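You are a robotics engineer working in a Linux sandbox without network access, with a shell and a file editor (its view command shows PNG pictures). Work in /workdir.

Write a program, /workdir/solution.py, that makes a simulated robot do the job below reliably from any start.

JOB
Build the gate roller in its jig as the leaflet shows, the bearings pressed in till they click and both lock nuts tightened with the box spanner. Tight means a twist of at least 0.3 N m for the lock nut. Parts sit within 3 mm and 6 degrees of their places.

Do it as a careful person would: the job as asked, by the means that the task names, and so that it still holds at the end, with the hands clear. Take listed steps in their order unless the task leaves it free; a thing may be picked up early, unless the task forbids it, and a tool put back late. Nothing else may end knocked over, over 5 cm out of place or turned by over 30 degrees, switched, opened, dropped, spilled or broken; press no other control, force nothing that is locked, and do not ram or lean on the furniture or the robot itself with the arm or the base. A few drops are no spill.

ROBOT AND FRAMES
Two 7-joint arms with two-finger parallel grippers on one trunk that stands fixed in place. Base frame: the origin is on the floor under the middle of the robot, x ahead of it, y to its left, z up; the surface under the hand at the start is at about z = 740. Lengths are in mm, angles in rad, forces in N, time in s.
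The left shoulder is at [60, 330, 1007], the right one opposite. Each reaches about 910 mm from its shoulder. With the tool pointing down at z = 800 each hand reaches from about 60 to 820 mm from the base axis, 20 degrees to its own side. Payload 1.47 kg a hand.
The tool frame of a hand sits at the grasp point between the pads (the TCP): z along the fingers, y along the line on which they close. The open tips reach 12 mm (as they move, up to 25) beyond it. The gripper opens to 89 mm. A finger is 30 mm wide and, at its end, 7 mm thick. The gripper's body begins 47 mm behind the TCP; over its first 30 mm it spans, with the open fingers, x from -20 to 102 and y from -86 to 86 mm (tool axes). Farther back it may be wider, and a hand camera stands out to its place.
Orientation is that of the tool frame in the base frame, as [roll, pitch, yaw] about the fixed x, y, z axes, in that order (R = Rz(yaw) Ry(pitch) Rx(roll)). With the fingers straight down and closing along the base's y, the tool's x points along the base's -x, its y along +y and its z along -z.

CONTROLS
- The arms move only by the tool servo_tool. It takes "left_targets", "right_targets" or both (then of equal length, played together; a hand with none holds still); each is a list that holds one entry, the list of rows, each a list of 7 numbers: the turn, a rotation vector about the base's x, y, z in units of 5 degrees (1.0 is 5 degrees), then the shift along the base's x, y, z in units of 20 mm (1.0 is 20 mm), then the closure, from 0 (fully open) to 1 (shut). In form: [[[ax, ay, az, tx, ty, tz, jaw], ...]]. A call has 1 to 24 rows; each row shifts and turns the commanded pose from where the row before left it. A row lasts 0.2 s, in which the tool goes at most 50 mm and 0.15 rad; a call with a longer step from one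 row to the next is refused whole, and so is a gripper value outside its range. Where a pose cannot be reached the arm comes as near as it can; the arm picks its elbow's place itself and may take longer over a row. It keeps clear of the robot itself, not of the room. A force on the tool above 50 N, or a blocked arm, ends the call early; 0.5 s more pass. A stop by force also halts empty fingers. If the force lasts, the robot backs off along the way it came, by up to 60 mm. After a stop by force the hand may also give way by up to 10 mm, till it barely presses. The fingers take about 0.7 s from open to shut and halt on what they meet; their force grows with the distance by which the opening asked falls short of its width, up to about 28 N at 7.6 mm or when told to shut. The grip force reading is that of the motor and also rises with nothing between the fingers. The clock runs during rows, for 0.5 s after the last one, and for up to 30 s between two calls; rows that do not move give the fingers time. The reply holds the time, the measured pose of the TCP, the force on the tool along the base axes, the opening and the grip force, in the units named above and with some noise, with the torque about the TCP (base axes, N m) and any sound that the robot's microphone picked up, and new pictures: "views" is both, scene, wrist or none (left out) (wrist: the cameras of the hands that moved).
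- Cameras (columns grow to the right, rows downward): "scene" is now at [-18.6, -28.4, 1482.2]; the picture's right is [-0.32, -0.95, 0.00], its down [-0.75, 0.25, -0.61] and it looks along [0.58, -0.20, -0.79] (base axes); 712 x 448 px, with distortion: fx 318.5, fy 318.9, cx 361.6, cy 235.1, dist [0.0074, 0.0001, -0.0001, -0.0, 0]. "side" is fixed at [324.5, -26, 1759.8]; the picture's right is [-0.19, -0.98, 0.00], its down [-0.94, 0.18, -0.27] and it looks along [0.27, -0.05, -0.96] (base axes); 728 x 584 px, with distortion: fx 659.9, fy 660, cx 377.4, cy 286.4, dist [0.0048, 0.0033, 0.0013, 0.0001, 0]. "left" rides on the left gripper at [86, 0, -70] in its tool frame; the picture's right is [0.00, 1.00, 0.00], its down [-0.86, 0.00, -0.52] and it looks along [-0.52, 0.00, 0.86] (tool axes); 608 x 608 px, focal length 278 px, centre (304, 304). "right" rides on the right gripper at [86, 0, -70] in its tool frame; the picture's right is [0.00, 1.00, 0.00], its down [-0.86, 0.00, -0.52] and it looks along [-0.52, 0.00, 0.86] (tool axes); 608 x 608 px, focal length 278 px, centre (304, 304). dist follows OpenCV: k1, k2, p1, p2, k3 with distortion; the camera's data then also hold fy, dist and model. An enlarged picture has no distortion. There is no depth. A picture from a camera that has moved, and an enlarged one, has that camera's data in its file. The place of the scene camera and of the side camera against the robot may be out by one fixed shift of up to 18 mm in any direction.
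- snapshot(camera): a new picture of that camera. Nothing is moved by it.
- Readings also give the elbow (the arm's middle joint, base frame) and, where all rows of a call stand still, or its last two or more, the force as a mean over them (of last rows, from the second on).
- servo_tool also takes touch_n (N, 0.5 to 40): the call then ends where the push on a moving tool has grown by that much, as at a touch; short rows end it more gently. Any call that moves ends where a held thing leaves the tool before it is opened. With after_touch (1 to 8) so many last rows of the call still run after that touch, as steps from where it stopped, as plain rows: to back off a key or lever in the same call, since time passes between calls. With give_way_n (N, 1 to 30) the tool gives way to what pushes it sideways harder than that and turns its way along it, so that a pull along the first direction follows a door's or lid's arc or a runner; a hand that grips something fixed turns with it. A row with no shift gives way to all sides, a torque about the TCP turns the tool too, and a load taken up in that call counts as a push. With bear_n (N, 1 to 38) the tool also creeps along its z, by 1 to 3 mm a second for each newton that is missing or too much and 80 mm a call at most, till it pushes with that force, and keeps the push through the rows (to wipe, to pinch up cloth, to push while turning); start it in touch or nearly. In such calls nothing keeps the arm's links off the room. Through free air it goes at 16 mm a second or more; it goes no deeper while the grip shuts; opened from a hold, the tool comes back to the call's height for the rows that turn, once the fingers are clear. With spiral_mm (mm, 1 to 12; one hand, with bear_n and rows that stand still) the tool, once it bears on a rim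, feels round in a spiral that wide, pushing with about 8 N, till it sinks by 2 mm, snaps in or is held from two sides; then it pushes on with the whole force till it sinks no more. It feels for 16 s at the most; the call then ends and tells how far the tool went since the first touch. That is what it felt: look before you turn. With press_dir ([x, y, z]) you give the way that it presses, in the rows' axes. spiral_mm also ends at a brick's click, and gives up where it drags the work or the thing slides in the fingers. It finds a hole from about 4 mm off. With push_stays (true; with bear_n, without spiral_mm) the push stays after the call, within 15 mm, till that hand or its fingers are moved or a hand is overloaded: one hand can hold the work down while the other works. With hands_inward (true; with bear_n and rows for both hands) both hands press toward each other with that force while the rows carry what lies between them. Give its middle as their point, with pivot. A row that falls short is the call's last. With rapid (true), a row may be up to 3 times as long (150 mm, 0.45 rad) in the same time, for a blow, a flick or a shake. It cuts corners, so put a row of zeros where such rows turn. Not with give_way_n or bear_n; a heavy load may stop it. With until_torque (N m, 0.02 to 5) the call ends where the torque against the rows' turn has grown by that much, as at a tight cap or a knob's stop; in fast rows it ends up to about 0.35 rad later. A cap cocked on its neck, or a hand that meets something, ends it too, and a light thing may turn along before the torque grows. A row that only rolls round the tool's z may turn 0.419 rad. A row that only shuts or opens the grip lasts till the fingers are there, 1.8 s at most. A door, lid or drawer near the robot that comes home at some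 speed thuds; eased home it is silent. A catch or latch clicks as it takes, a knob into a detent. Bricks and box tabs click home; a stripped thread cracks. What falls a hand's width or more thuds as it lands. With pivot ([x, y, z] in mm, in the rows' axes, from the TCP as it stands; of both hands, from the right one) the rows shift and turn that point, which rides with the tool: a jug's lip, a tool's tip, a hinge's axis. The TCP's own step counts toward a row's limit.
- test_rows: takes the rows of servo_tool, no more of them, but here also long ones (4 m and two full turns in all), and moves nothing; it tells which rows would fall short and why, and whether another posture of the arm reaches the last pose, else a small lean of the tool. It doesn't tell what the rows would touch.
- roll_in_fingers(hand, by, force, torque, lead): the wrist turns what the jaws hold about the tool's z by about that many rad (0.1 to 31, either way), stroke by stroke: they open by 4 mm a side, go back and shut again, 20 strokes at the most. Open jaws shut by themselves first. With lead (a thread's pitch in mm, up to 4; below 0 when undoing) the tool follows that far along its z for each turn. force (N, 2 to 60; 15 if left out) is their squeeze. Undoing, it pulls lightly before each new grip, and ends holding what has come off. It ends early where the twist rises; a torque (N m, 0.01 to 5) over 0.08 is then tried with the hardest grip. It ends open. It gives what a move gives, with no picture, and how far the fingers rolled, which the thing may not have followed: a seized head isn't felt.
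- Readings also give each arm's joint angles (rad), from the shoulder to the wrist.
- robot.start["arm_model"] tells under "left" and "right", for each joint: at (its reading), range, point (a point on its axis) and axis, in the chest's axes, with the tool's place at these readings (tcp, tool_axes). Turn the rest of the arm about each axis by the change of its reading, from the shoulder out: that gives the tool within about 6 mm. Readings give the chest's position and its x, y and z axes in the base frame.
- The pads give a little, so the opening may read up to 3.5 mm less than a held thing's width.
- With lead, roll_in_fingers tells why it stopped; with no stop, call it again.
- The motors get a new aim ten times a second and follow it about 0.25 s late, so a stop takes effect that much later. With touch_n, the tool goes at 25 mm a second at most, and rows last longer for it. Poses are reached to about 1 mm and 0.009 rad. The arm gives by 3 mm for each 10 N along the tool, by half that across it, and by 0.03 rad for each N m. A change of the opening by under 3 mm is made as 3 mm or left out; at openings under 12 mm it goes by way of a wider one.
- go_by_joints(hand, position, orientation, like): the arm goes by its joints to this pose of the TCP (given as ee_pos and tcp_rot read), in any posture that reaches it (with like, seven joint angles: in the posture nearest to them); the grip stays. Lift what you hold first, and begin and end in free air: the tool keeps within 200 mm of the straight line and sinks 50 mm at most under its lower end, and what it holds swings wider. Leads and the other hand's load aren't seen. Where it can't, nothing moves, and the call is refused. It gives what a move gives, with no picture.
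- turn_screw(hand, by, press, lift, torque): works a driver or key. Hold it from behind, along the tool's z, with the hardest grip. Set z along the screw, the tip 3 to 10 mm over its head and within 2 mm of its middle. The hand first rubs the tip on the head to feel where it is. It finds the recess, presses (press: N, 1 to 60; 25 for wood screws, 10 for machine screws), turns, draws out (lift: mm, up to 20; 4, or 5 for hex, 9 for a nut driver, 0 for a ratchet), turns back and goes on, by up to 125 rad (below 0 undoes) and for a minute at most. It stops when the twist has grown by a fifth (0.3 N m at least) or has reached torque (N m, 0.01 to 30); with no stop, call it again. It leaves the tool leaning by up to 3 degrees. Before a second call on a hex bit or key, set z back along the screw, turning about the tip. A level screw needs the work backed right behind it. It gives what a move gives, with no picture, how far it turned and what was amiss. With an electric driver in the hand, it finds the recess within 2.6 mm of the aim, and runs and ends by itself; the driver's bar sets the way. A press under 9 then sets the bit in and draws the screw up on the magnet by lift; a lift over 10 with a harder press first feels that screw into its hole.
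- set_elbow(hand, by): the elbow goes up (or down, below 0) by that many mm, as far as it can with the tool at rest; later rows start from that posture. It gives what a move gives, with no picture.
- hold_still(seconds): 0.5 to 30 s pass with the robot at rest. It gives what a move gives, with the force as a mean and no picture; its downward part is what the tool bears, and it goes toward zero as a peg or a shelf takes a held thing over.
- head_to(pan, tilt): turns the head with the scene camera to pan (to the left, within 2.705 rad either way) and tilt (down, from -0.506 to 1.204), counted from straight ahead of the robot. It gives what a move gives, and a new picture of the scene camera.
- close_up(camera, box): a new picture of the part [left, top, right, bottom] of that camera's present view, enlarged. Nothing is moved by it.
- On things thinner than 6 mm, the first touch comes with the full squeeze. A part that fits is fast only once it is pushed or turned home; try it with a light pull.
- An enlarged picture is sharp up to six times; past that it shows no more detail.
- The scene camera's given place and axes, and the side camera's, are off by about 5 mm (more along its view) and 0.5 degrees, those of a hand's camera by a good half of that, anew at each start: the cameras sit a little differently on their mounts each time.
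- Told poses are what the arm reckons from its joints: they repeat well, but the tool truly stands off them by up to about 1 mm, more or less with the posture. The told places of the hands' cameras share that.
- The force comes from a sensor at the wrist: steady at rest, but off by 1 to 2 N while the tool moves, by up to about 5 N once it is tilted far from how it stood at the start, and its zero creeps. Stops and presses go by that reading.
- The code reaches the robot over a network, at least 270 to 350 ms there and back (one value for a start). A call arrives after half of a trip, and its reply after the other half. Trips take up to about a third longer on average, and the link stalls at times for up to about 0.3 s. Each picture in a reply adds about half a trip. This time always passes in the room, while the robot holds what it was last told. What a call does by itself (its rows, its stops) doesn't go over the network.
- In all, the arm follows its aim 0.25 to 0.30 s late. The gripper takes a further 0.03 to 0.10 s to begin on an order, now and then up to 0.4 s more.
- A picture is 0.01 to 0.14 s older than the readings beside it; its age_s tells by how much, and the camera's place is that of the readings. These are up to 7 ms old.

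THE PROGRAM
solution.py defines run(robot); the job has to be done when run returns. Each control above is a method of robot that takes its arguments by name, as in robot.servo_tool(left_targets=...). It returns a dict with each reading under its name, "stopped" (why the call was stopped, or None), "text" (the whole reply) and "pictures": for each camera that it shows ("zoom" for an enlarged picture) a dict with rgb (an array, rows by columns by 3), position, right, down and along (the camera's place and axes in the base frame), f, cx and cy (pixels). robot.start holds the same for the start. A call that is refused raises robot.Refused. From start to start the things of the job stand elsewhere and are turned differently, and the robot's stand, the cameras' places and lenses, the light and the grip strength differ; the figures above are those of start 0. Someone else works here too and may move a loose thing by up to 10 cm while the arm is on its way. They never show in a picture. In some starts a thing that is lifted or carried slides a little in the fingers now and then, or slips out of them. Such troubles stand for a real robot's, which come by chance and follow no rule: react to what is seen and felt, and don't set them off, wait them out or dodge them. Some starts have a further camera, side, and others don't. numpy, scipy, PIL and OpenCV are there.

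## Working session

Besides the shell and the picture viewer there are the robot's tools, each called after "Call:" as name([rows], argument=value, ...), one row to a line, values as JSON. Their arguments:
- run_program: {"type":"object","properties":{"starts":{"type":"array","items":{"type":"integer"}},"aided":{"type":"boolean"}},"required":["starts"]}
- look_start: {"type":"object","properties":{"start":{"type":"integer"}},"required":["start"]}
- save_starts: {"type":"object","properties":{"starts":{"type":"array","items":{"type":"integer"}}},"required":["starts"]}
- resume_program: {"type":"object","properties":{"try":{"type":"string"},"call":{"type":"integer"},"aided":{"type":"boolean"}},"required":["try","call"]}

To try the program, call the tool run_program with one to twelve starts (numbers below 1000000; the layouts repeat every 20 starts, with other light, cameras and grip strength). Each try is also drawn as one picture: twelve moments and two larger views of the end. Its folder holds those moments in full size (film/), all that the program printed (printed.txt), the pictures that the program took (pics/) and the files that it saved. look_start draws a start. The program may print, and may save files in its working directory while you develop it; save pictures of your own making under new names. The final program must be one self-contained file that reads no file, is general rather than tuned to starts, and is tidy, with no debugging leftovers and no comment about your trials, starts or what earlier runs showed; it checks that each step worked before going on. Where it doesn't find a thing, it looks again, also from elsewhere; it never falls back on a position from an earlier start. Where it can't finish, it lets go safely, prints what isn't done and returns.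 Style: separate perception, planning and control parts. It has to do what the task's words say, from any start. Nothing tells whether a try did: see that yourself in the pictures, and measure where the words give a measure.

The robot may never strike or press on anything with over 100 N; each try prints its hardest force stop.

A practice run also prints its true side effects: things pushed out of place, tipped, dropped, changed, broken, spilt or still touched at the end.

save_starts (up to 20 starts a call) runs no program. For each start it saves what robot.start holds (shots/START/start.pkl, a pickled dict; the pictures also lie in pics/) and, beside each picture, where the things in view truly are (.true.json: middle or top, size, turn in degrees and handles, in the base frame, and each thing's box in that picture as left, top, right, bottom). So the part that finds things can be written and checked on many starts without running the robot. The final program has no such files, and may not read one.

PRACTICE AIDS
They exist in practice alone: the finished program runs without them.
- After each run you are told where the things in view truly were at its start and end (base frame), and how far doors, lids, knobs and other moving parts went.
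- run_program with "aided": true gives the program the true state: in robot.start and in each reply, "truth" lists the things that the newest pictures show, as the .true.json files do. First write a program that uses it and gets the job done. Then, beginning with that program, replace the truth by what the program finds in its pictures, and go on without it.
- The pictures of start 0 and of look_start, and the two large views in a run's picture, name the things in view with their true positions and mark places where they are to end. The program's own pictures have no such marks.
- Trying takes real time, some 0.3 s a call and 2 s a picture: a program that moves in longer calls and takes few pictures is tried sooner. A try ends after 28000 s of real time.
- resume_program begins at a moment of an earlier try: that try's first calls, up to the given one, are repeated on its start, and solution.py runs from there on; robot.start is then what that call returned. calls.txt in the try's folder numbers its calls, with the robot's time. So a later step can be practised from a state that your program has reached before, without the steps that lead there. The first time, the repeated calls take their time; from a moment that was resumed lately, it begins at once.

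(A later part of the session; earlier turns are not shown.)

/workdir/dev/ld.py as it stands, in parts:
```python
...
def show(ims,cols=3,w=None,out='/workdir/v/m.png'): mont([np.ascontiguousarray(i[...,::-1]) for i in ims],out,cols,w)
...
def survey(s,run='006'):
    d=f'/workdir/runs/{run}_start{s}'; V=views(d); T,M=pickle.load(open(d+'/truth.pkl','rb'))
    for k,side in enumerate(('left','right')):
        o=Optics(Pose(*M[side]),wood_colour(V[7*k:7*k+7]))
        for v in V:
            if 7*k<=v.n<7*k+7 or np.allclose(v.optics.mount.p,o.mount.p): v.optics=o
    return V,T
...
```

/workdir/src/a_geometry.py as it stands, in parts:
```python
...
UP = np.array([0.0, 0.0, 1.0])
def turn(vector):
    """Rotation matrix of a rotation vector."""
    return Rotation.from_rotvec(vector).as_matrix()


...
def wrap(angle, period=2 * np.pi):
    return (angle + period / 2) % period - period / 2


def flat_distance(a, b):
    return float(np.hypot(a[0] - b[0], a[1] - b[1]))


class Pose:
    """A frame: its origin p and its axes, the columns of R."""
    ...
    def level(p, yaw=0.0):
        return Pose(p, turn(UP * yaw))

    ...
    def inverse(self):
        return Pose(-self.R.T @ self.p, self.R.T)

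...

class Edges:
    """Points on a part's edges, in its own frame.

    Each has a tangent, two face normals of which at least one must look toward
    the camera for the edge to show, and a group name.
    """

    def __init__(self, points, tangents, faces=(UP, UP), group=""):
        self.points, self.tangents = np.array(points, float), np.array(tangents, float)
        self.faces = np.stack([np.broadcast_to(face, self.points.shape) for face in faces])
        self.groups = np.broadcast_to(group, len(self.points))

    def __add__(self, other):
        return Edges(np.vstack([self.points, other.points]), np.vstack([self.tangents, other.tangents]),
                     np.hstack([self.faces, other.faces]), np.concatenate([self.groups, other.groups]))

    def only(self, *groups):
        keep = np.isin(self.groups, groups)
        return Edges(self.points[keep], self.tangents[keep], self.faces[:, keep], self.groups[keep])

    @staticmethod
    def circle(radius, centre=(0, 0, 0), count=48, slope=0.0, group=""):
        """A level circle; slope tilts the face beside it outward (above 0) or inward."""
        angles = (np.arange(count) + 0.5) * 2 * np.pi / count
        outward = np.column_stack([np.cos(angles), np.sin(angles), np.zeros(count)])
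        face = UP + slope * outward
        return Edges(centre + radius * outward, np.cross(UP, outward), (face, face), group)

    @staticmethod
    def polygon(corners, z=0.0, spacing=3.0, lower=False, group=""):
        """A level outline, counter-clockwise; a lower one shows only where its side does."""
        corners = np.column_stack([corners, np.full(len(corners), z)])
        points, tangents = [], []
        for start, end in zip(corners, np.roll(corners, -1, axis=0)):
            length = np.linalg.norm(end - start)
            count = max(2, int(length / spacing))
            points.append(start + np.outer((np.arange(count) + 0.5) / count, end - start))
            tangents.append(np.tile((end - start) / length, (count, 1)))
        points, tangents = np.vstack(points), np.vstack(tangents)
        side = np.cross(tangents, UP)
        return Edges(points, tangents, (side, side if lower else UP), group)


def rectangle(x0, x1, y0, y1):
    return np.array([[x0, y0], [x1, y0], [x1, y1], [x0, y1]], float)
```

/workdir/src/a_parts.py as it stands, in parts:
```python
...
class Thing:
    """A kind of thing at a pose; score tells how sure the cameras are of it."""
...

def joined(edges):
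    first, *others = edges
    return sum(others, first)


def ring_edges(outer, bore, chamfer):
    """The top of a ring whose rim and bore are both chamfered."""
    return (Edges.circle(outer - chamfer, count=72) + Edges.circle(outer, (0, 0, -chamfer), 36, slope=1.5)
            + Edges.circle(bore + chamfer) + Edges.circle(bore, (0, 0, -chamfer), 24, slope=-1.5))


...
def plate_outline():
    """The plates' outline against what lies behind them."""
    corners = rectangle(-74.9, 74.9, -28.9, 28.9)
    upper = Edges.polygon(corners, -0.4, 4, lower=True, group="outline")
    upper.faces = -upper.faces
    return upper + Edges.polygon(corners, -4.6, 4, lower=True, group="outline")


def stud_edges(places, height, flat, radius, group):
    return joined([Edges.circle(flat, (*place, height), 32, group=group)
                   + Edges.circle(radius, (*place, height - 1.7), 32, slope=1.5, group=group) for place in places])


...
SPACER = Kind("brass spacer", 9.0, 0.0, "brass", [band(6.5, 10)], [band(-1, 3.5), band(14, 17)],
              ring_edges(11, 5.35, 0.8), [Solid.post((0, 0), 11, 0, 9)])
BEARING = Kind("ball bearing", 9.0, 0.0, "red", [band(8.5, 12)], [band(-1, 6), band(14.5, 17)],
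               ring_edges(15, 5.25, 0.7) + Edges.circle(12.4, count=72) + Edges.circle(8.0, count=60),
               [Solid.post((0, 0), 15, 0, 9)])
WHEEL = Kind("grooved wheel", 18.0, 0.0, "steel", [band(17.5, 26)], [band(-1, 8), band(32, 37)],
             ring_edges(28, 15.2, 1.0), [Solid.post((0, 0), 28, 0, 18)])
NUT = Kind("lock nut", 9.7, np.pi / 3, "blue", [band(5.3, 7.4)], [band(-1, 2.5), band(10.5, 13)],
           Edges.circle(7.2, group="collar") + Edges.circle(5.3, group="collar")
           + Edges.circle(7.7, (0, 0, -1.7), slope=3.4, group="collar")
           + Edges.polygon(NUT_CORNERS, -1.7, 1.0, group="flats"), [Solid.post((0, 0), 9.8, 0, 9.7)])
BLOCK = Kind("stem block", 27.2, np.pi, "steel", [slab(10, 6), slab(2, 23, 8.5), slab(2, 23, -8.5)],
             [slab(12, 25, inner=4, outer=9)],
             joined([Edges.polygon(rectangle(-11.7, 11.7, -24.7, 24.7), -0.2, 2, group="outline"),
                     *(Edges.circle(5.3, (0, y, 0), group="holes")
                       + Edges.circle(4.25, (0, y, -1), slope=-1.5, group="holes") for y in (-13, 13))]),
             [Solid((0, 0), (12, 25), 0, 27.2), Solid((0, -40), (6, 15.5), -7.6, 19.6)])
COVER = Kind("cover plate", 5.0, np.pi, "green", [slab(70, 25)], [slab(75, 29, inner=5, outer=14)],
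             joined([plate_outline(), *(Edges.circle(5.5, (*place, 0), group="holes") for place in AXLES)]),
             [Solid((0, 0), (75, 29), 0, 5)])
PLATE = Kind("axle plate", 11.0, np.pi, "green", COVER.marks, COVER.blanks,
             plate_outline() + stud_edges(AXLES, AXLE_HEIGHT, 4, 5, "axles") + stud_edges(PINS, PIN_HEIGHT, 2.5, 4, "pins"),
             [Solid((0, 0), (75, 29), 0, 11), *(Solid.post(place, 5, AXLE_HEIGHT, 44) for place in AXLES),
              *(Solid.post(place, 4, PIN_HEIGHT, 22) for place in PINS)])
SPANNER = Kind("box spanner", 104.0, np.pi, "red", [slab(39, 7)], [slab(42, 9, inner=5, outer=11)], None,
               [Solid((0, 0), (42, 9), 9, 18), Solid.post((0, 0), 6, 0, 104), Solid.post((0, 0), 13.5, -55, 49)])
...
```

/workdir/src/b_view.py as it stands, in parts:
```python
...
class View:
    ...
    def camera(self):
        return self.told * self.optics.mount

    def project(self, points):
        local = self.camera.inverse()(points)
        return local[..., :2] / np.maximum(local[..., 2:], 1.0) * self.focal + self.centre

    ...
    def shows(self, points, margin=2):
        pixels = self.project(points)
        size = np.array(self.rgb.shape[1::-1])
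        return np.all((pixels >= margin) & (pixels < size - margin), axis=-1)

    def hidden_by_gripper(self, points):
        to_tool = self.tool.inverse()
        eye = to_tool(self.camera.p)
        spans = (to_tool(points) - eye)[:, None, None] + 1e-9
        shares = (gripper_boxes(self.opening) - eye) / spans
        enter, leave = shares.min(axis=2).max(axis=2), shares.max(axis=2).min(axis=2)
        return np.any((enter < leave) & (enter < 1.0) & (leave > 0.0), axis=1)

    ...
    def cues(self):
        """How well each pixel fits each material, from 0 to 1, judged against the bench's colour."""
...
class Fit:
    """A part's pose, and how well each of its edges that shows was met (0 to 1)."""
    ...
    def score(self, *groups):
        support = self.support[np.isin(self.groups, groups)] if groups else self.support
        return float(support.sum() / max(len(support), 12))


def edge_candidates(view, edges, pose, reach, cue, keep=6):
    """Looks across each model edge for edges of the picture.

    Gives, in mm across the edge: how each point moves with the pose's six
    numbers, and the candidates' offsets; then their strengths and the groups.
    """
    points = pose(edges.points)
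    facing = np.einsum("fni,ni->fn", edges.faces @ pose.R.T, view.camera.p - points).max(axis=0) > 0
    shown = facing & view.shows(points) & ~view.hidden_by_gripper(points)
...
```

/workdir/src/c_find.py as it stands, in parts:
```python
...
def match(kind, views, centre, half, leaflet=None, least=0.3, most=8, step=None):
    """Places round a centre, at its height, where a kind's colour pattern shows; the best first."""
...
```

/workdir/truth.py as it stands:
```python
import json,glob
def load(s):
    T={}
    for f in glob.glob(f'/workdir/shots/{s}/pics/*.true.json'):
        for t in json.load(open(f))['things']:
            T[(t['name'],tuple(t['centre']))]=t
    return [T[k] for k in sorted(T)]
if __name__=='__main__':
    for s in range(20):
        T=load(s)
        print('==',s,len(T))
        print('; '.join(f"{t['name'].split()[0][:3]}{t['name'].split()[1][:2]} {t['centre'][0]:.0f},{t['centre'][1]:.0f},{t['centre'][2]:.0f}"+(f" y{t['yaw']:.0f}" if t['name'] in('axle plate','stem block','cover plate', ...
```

```bash
cd /workdir; python3 - <<'E'
p='/workdir/src/a_geometry.py'; s=open(p).read()
a=s.index('class Edges:'); b=s.index('def rectangle')
s=s[:a]+'''class Edges:
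    """Points on a part's edges, in its own frame, each with a tangent and a group name.

    An edge shows where just one of its two faces looks toward the camera. With
    one face given it is a plain edge of that face, with two a piece of outline.
    """

    def __init__(self, points, tangents, face=UP, other_face=0.0, group=""):
        self.points = np.array(points, float)
        self.tangents, self.face, self.other_face = (np.broadcast_to(each, self.points.shape)
                                                     for each in (tangents, face, other_face))
        self.groups = np.broadcast_to(group, len(self.points))

    def _columns(self):
        return self.points, self.tangents, self.face, self.other_face, self.groups

    def __add__(self, other):
        return Edges(*(np.concatenate(pair) for pair in zip(self._columns(), other._columns())))

    def only(self, *groups):
        return Edges(*(column[np.isin(self.groups, groups)] for column in self._columns()))

    def shown_to(self, eye):
        return (np.sum(self.face * (eye - self.points), axis=1) > 0) ^ (np.sum(self.other_face * (eye - self.points), axis=1) > 0)

    @staticmethod
    def circle(radius, centre=(0, 0, 0), count=48, slope=0.0, group=""):
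        """A level circle; slope tilts the face beside it outward (above 0) or inward."""
        angles = (np.arange(count) + 0.5) * 2 * np.pi / count
        outward = np.column_stack([np.cos(angles), np.sin(angles), np.zeros(count)])
        return Edges(centre + radius * outward, np.cross(UP, outward), UP + slope * outward, group=group)

    @staticmethod
    def polygon(corners, z=0.0, spacing=3.0, outline_of=None, group=""):
        """A level polygon, counter-clockwise; outline_of is the normal of the face whose outline it is."""
        corners = np.column_stack([corners, np.full(len(corners), z)])
        points, tangents = [], []
        for start, end in zip(corners, np.roll(corners, -1, axis=0)):
            length = np.linalg.norm(end - start)
            count = max(2, int(length / spacing))
            points.append(start + np.outer((np.arange(count) + 0.5) / count, end - start))
            tangents.append(np.tile((end - start) / length, (count, 1)))
        points, tangents = np.vstack(points), np.vstack(tangents)
        if outline_of is None:
            return Edges(points, tangents, group=group)
        return Edges(points, tangents, outline_of, np.cross(tangents, UP), group)

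    @staticmethod
    def bar(radius, half_length, facets=40):
        """The outline of a round bar along x."""
        along = np.array([1.0, 0.0, 0.0])
        spokes = [np.array([0, np.cos(a), np.sin(a)]) for a in np.arange(2 * facets) * np.pi / facets]
        places = np.outer(np.linspace(2 - half_length, half_length - 2, 24), along)
        sides = [Edges(places + radius * spokes[i], along, spokes[i - 1], spokes[i + 1]) for i in range(0, 2 * facets, 2)]
        rim = np.array(spokes)
        return joined(sides + [Edges(end * half_length + radius * rim, np.cross(along, rim), end, rim) for end in (along, -along)])


def joined(edges):
    first, *others = edges
    return sum(others, first)


'''+s[b:]
open(p,'w').write(s)
p='/workdir/src/a_parts.py'; s=open(p).read()
a=s.index('def joined'); b=s.index('def ring_edges'); s=s[:a]+s[b:]
a=s.index('    upper = Edges.polygon(corners'); b=s.index('def stud_edges')
s=s[:a]+'''    return Edges.polygon(corners, -0.4, 4, UP, "outline") + Edges.polygon(corners, -4.6, 4, -UP, "outline")


'''+s[b:]
s=s.replace("outer=11)], None,","outer=11)], Edges.bar(9, 42),")
open(p,'w').write(s)
p='/workdir/src/b_view.py'; s=open(p).read()
a=s.index('def edge_candidates')
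s=s[:a]+'''def edge_candidates(view, edges, pose, doubt, least_reach, cue, keep=6):
    """Looks across each model edge for edges of the picture.

    Gives, in mm across the edge: how each point moves with the pose's six
    numbers, and the candidates' offsets; then their strengths and the groups.
    """
    shown = edges.shown_to(pose.inverse()(view.camera.p)) & view.shows(pose(edges.points))
    shown[shown] = ~view.hidden_by_gripper(pose(edges.points[shown]))
    if not shown.any():
        return np.zeros((0, 6)), np.zeros((0, keep)), np.zeros((0, keep)), edges.groups[shown]
    points, scale = pose(edges.points[shown]), view.scale(pose(edges.points[shown].mean(axis=0)))
    pixels = view.project(points)
    along = view.project(points + 0.01 * edges.tangents[shown] @ pose.R.T) - pixels
    across = along[:, ::-1] * [1, -1] / (np.linalg.norm(along, axis=1, keepdims=True) + 1e-12)
    slopes = np.column_stack([np.sum((view.project(points + 0.01 * axis) - pixels) * across, axis=1)
                              for axis in pose.R.T]) / (0.01 * scale)
    motion = np.hstack([slopes, np.cross(edges.points[shown], slopes)])

    span = min(int(max(least_reach, 2.5 * spread_of(motion, doubt)) * scale), 150) + keep
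    lines = (pixels[:, None] + np.arange(-span, span + 1)[:, None] * across[:, None]).astype(np.float32)
    image = view.tones if cue is None else cv2.GaussianBlur(view.cues[cue], (0, 0), 1.5)
    profile = np.mean([cv2.remap(image, lines + (across[:, None, ::-1] * [side, -side]).astype(np.float32), None,
                                 cv2.INTER_LINEAR, borderMode=cv2.BORDER_REPLICATE) for side in (-1.5, 0, 1.5)], axis=0)
    change = np.linalg.norm(np.atleast_3d(profile[:, 2:] - profile[:, :-2]), axis=2)
    before, here, after = change[:, :-2], change[:, 1:-1], change[:, 2:]
    strength = np.where((here >= before) & (here > after), here ** 2 / (here ** 2 + 0.09 ** 2), 0.0)
    offsets = np.arange(2 - span, span - 1) + np.clip((after - before) / np.maximum(2 * (2 * here - before - after), 1e-9), -1, 1)
    best = np.argsort(-strength * np.exp(-0.5 * (offsets / span) ** 2), axis=1)[:, :keep]
    return (motion, np.take_along_axis(offsets, best, 1) / scale, np.take_along_axis(strength, best, 1),
            edges.groups[shown])


def spread_of(motion, doubt):
    """How far the edges may lie from where a doubtful pose puts them."""
    return float(np.percentile(np.linalg.norm(motion * doubt, axis=1), 75))


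def fit_edges(views, edges, pose, doubt, cue=None, starts=80):
    """Moves a model from a guessed pose onto the edges that the views show.

    doubt tells how far the guess may be off: along the model's x, y, z, and about them.
    With a cue, only that material's borders count as edges.
    """
    doubt = np.maximum(np.array(doubt, float), 1e-5)
    fine = max(0.15 if len(views) == 1 else 0.22, 0.8 / max(view.scale(pose.p) for view in views)) * (1 if cue is None else 2)
    chance = np.random.default_rng(0)
    moved, support, groups = np.zeros(6), np.zeros(0), np.zeros(0, str)
    for share in (1.0, 0.4, 0.1):
        found = [edge_candidates(view, edges, pose, doubt * share, 4 * fine, cue) for view in views]
        motion, offsets, strength, groups = (np.concatenate(each) for each in zip(*found))
        if len(motion) < 8:
            return Fit(pose)
        changes = chance.normal(size=(max(1, int(starts * share)), 6)) * doubt * share
        changes[0] = 0
        for blur in np.geomspace(max(fine, 0.4 * spread_of(motion, doubt * share)), fine, 10).tolist() + [fine] * 2:
            pull = strength * np.exp(-0.5 * ((offsets - (changes @ motion.T)[..., None]) / blur) ** 2)
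            targets, weights = offsets[np.arange(len(offsets)), pull.argmax(axis=2)], pull.max(axis=2)
            leash = (2 * blur / doubt) ** 2
            weighted = motion.T * weights[:, None]
            changes = np.linalg.solve(weighted @ motion + np.diag(leash),
                                      weighted @ targets[..., None] - (leash * moved)[:, None])[..., 0]
        winner = np.argmax(weights.mean(axis=1) - 0.004 * (((changes + moved) / doubt) ** 2).sum(axis=1))
        pose = pose * Pose(changes[winner, :3], turn(changes[winner, 3:]))
        moved, support = moved + changes[winner], weights[winner]
    return Fit(pose, support, groups)

'''
open(p,'w').write(s)
E
cat >> src/c_find.py <<'E'

def turned(pose, angle):
    """A pose turned about its own z."""
    return pose * Pose.level((0, 0, 0), angle)


def best_fit(fits, *groups):
    return max(fits, key=lambda fit: fit.score(*groups))


def fit_ring(kind, views, guess):
    flat = fit_edges(views, kind.edges, guess, (1.2, 1.2, 1.2, 0, 0, 0))
    free = best_fit(fit_edges(views, kind.edges, start, (1.2, 1.2, 4, 0.15, 0.15, 0)) for start in (guess, flat.pose))
    fit = flat if flat.score() > free.score() - 0.06 else free
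    return Thing(kind, fit.pose, fit.score())


def fit_nut(kind, views, guess, doubt=(0.8, 0.8, 2.0, 0.3, 0.3, 0.0)):
    collar = fit_edges(views, kind.edges.only("collar"), guess, doubt, starts=150)
    fit = best_fit(fit_edges(views, kind.edges, turned(collar.pose, yaw), [*np.multiply(doubt[:5], 0.3), 0.1], starts=20)
                   for yaw in np.linspace(0, kind.period, 6, endpoint=False))
    return Thing(kind, fit.pose, fit.score())


def fit_block(kind, views, guess):
    fit = best_fit(fit_edges(views, kind.edges, turned(guess, yaw) * Pose((0, y, 0)), (1.5, 1.5, 2, 0.01, 0.01, 0.05), starts=30)
                   for y in (0, -4, 4) for yaw in (0, -0.1, 0.1))

    def stem_roughness(side):
        points = fit.pose([[x, side * y, -9] for x in (-3, 0, 3) for y in np.arange(36, 52, 0.25)])
        rows = [cv2.remap(view.tones, view.project(points).astype(np.float32).reshape(3, -1, 2), None, cv2.INTER_LINEAR)
                for view in views if view.shows(points).all()]
        return np.mean(np.abs(np.diff(rows, axis=2))) if rows else 0.0

    return Thing(kind, turned(fit.pose, np.pi * (stem_roughness(1) > stem_roughness(-1))), fit.score("holes"))


def fit_plate(kind, views, guess):
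    """Either plate: its green outline first, then the studs or holes, which tell it from the other and its way round."""
    outline = kind.edges.only("outline")
    rough = fit_edges(views, outline, guess, (4, 4, 8, 0.15, 0.12, 0.06), "green")
    rough = fit_edges(views, outline, rough.pose, (1, 1, 3, 0.1, 0.04, 0.02), "green")
    groups = ("holes",) if kind is COVER else ("axles", "pins")
    fit = best_fit((fit_edges(views, kind.edges, turned(rough.pose, yaw), (0.3, 0.3, 0.6, 0.025, 0.008, 0.004))
                    for yaw in (0, np.pi)), *groups)
    return Thing(kind, fit.pose, fit.score(*groups))


def fit_spanner(kind, views, guess):
    fit = fit_edges(views, kind.edges, guess, (2, 2, 3, 0, 0.02, 0.04), "red")
    return Thing(kind, fit.pose, fit.score())


def fit_board(kind, views, guess):
    views = sorted(views, key=lambda view: flat_distance(view.camera.p, guess.p))[:4]
    fit = best_fit(fit_edges(views, kind.edges, turned(guess, yaw), (1.5, 1.5, 0.4, 0, 0, 0.015), starts=30) for yaw in (0, np.pi))
    return Thing(kind, fit.pose, fit.score())


FITTERS = {SPACER: fit_ring, BEARING: fit_ring, WHEEL: fit_ring, NUT: fit_nut, BLOCK: fit_block, PLATE: fit_plate,
           COVER: fit_plate, SPANNER: fit_spanner}
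SURE = 0.36


def measure(kind, views, near, leaflet=None):
    """The exact pose of a thing that close-ups show near a point, or None."""
    guesses = []
    for z in near[2] + np.array([0, -6, 6, 12, 20, 28]):
        guesses += match(kind, views, [near[0], near[1], z], 20, leaflet, least=0.25, most=1)
    best = None
    for guess in sorted(guesses, key=lambda thing: -thing.score)[:3]:
        thing = FITTERS[kind](kind, views, guess.pose)
        if best is None or thing.score > best.score:
            best = thing
    return best if best is not None and best.score >= SURE else None

E
cd dev; cat > t2.py <<'E'
from ld import *
import ld,time
ld.SURE=0
for s in (100,101,102,104,107,110,113,117):
    V,T=survey(s); t0=time.time(); print('==',s)
    for t in sorted(T,key=lambda t:t['name']):
        k=[k for k in FITTERS if k.name==t['name']][0]; vs=[v for v in V[14:] if v.tag==t]
        z={SPACER:749,BEARING:749,WHEEL:758,NUT:766,BLOCK:767,COVER:760,PLATE:757,SPANNER:856}[k]
        c=np.array(t['centre'],float)
        if k is BLOCK: c=Pose.level(c,np.radians(t['yaw']))([0,15,0])
        m=measure(k,vs,[*c[:2],z])
        if m is None: print(k.name,'NONE',end=' | '); continue
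        off={SPACER:-4.5,BEARING:-4.5,WHEEL:-9,NUT:-5.7,BLOCK:-13.6,COVER:-2.5,PLATE:16.5,SPANNER:0}[k]
        e=m.pose([0,0,off])-c
        print(k.name.split()[-1 if 'plate' not in k.name else 0][:4],f'{m.score:.2f} e{np.hypot(*e[:2]):.1f} z{e[2]:.1f}',*([f"y{np.degrees(wrap(m.pose.yaw-np.radians(t['yaw']+30*(k is NUT)),k.period if k in(NUT,SPANNER) else 2*np.pi)):.0f}"] if k.period else []),*([f"t{np.degrees(m.pose.tilt):.0f}/{t['tilt']}"] if m.pose.tilt>.01 or t['tilt'] else []),end=' ')
        if k in (PLATE,COVER): print('x%.2f'%measure(PLATE if k is COVER else COVER,vs,[*c[:2],z]).score,end=' ')
        print(end='| ')
    print(round(time.time()-t0,1))
E
python3 t2.py
```

```text
== 100
axle 0.65 e0.8 z-1.0 y-0 t12/12 x0.23 | bear 0.92 e1.4 z1.4 | bear 0.92 e1.4 z1.3 | span 0.82 e0.8 z48.3 y0 | spac 0.92 e1.3 z1.1 | spac 0.93 e1.2 z1.0 | spac 0.95 e1.5 z1.4 | spac 0.96 e1.1 z0.9 | cove 0.58 e0.9 z-0.9 y1 t1/0 x0.11 | grooved wheel NONE | whee 0.86 e1.5 z0.8 t1/0 | nut 0.80 e1.4 z0.2 y1 t30/31 | nut 0.85 e1.2 z0.5 y0 | bloc 0.97 e0.3 z-0.5 y-0 | 12.4
== 101
axle 0.81 e0.6 z0.2 y-0 t8/8 x0.23 | bear 0.91 e1.1 z0.7 | bear 0.92 e1.3 z0.7 | span 0.79 e0.9 z48.4 y0 t1/0 | spac 0.95 e0.6 z0.6 | spac 0.95 e1.3 z0.8 t1/0 | spac 0.95 e0.4 z0.6 | spac 0.93 e1.9 z0.7 | cove 0.67 e1.0 z0.2 y-0 t1/0 x0.10 | whee 0.90 e2.5 z0.4 | whee 0.87 e1.1 z0.1 | nut 0.88 e1.1 z0.1 y0 | nut 0.82 e1.4 z-0.0 y-0 | bloc 0.94 e0.9 z0.6 y0 | 12.5
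== 102
axle 0.69 e0.3 z0.7 y0 x0.27 | bear 0.89 e1.2 z1.2 | bear 0.93 e1.6 z0.7 | span 0.72 e1.8 z49.5 y0 t1/0 | spac 0.94 e1.0 z0.7 | spac 0.93 e1.3 z0.7 | spac 0.92 e0.6 z1.2 | spac 0.94 e1.7 z0.4 | cove 0.54 e0.1 z0.2 y0 t1/0 x0.13 | whee 0.86 e0.8 z0.6 | whee 0.86 e0.9 z0.0 | nut 0.83 e1.5 z-0.0 y0 | nut 0.92 e1.9 z-0.1 y-0 t1/0 | bloc 0.94 e1.4 z0.1 y-0 | 12.4
== 104
axle 0.77 e1.3 z-0.5 y-0 t22/22 x0.21 | bear 0.93 e1.2 z0.6 | bear 0.94 e2.0 z0.6 | span 0.78 e1.5 z49.0 y0 t1/0 | spac 0.93 e1.5 z0.4 | spac 0.94 e1.4 z0.4 | spac 0.93 e1.8 z0.6 | spac 0.93 e1.3 z0.5 | cove 0.59 e0.7 z-0.2 y0 t1/0 x0.13 | whee 0.74 e1.1 z0.0 t1/0 | whee 0.90 e1.5 z-0.2 t1/0 | nut 0.90 e2.0 z0.4 y0 | nut 0.88 e1.5 z-0.0 y-0 | bloc 0.97 e0.9 z0.5 y0 | 12.4
== 107
axle 0.80 e1.4 z-0.1 y0 t11/11 x0.32 | bear 0.93 e1.7 z0.4 | bear 0.94 e1.1 z0.4 | span 0.83 e0.6 z48.8 y0 | spac 0.95 e1.8 z0.1 | spac 0.95 e1.7 z0.4 | spac 0.94 e1.0 z0.3 t1/0 | spac 0.94 e1.3 z0.2 | cove 0.65 e0.5 z-0.4 y-0 t1/0 x0.16 | whee 0.88 e1.6 z-0.5 | whee 0.88 e1.4 z-0.3 | nut 0.87 e1.8 z-0.1 y0 | nut 0.85 e1.7 z-0.4 y-0 t1/0 | bloc 0.96 e1.7 z0.2 y0 | 12.7
== 110
axle 0.78 e0.6 z0.1 y0 t2/2 x0.19 | bear 0.93 e0.9 z0.5 | bear 0.94 e1.1 z0.4 | span 0.72 e1.2 z48.7 y-0 t1/0 | spac 0.93 e0.8 z0.8 | spac 0.94 e1.1 z0.7 | spac 0.94 e0.7 z0.4 | cove 0.61 e0.7 z-0.1 y0 t1/0 x0.09 | whee 0.90 e0.5 z0.4 | whee 0.86 e1.3 z0.0 | nut 0.90 e0.5 z0.0 y0 | nut 0.87 e0.9 z0.3 y0 | bloc 0.97 e0.8 z0.7 y-0 | 13.4
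== 113
axle 0.70 e0.4 z0.5 y0 t10/9 x0.23 | bear 0.91 e0.9 z0.8 | bear 0.92 e1.7 z0.9 | span 0.83 e1.7 z49.4 y0 | spac 0.93 e2.0 z0.7 | spac 0.92 e1.3 z0.3 | spac 0.92 e1.7 z0.7 | spac 0.96 e0.6 z1.0 | cove 0.65 e0.7 z0.1 y0 t1/0 x0.14 | whee 0.86 e1.2 z0.2 | whee 0.84 e1.1 z0.1 | nut 0.83 e1.2 z-0.5 y0 | nut 0.51 e3.2 z-3.0 y6 t5/35 | bloc 0.97 e0.5 z0.5 y0 | 14.6
== 117
axle 0.74 e0.3 z-0.0 y-0 t10/9 x0.21 | bear 0.90 e0.6 z0.8 | bear 0.91 e0.8 z0.7 | span 0.77 e1.3 z48.7 y0 t1/0 | spac 0.95 e0.3 z0.6 | spac 0.95 e0.6 z0.6 | spac 0.95 e0.5 z0.7 | spac 0.96 e0.3 z0.6 | cove 0.56 e0.6 z-0.5 y-0 t1/0 x0.13 | whee 0.85 e0.3 z0.2 t1/0 | whee 0.87 e0.3 z0.1 t1/0 | nut 0.83 e0.5 z0.5 y-0 t1/0 | nut 0.76 e0.5 z-0.1 y-0 | bloc 0.97 e0.4 z-0.2 y-0 | 13.7
```

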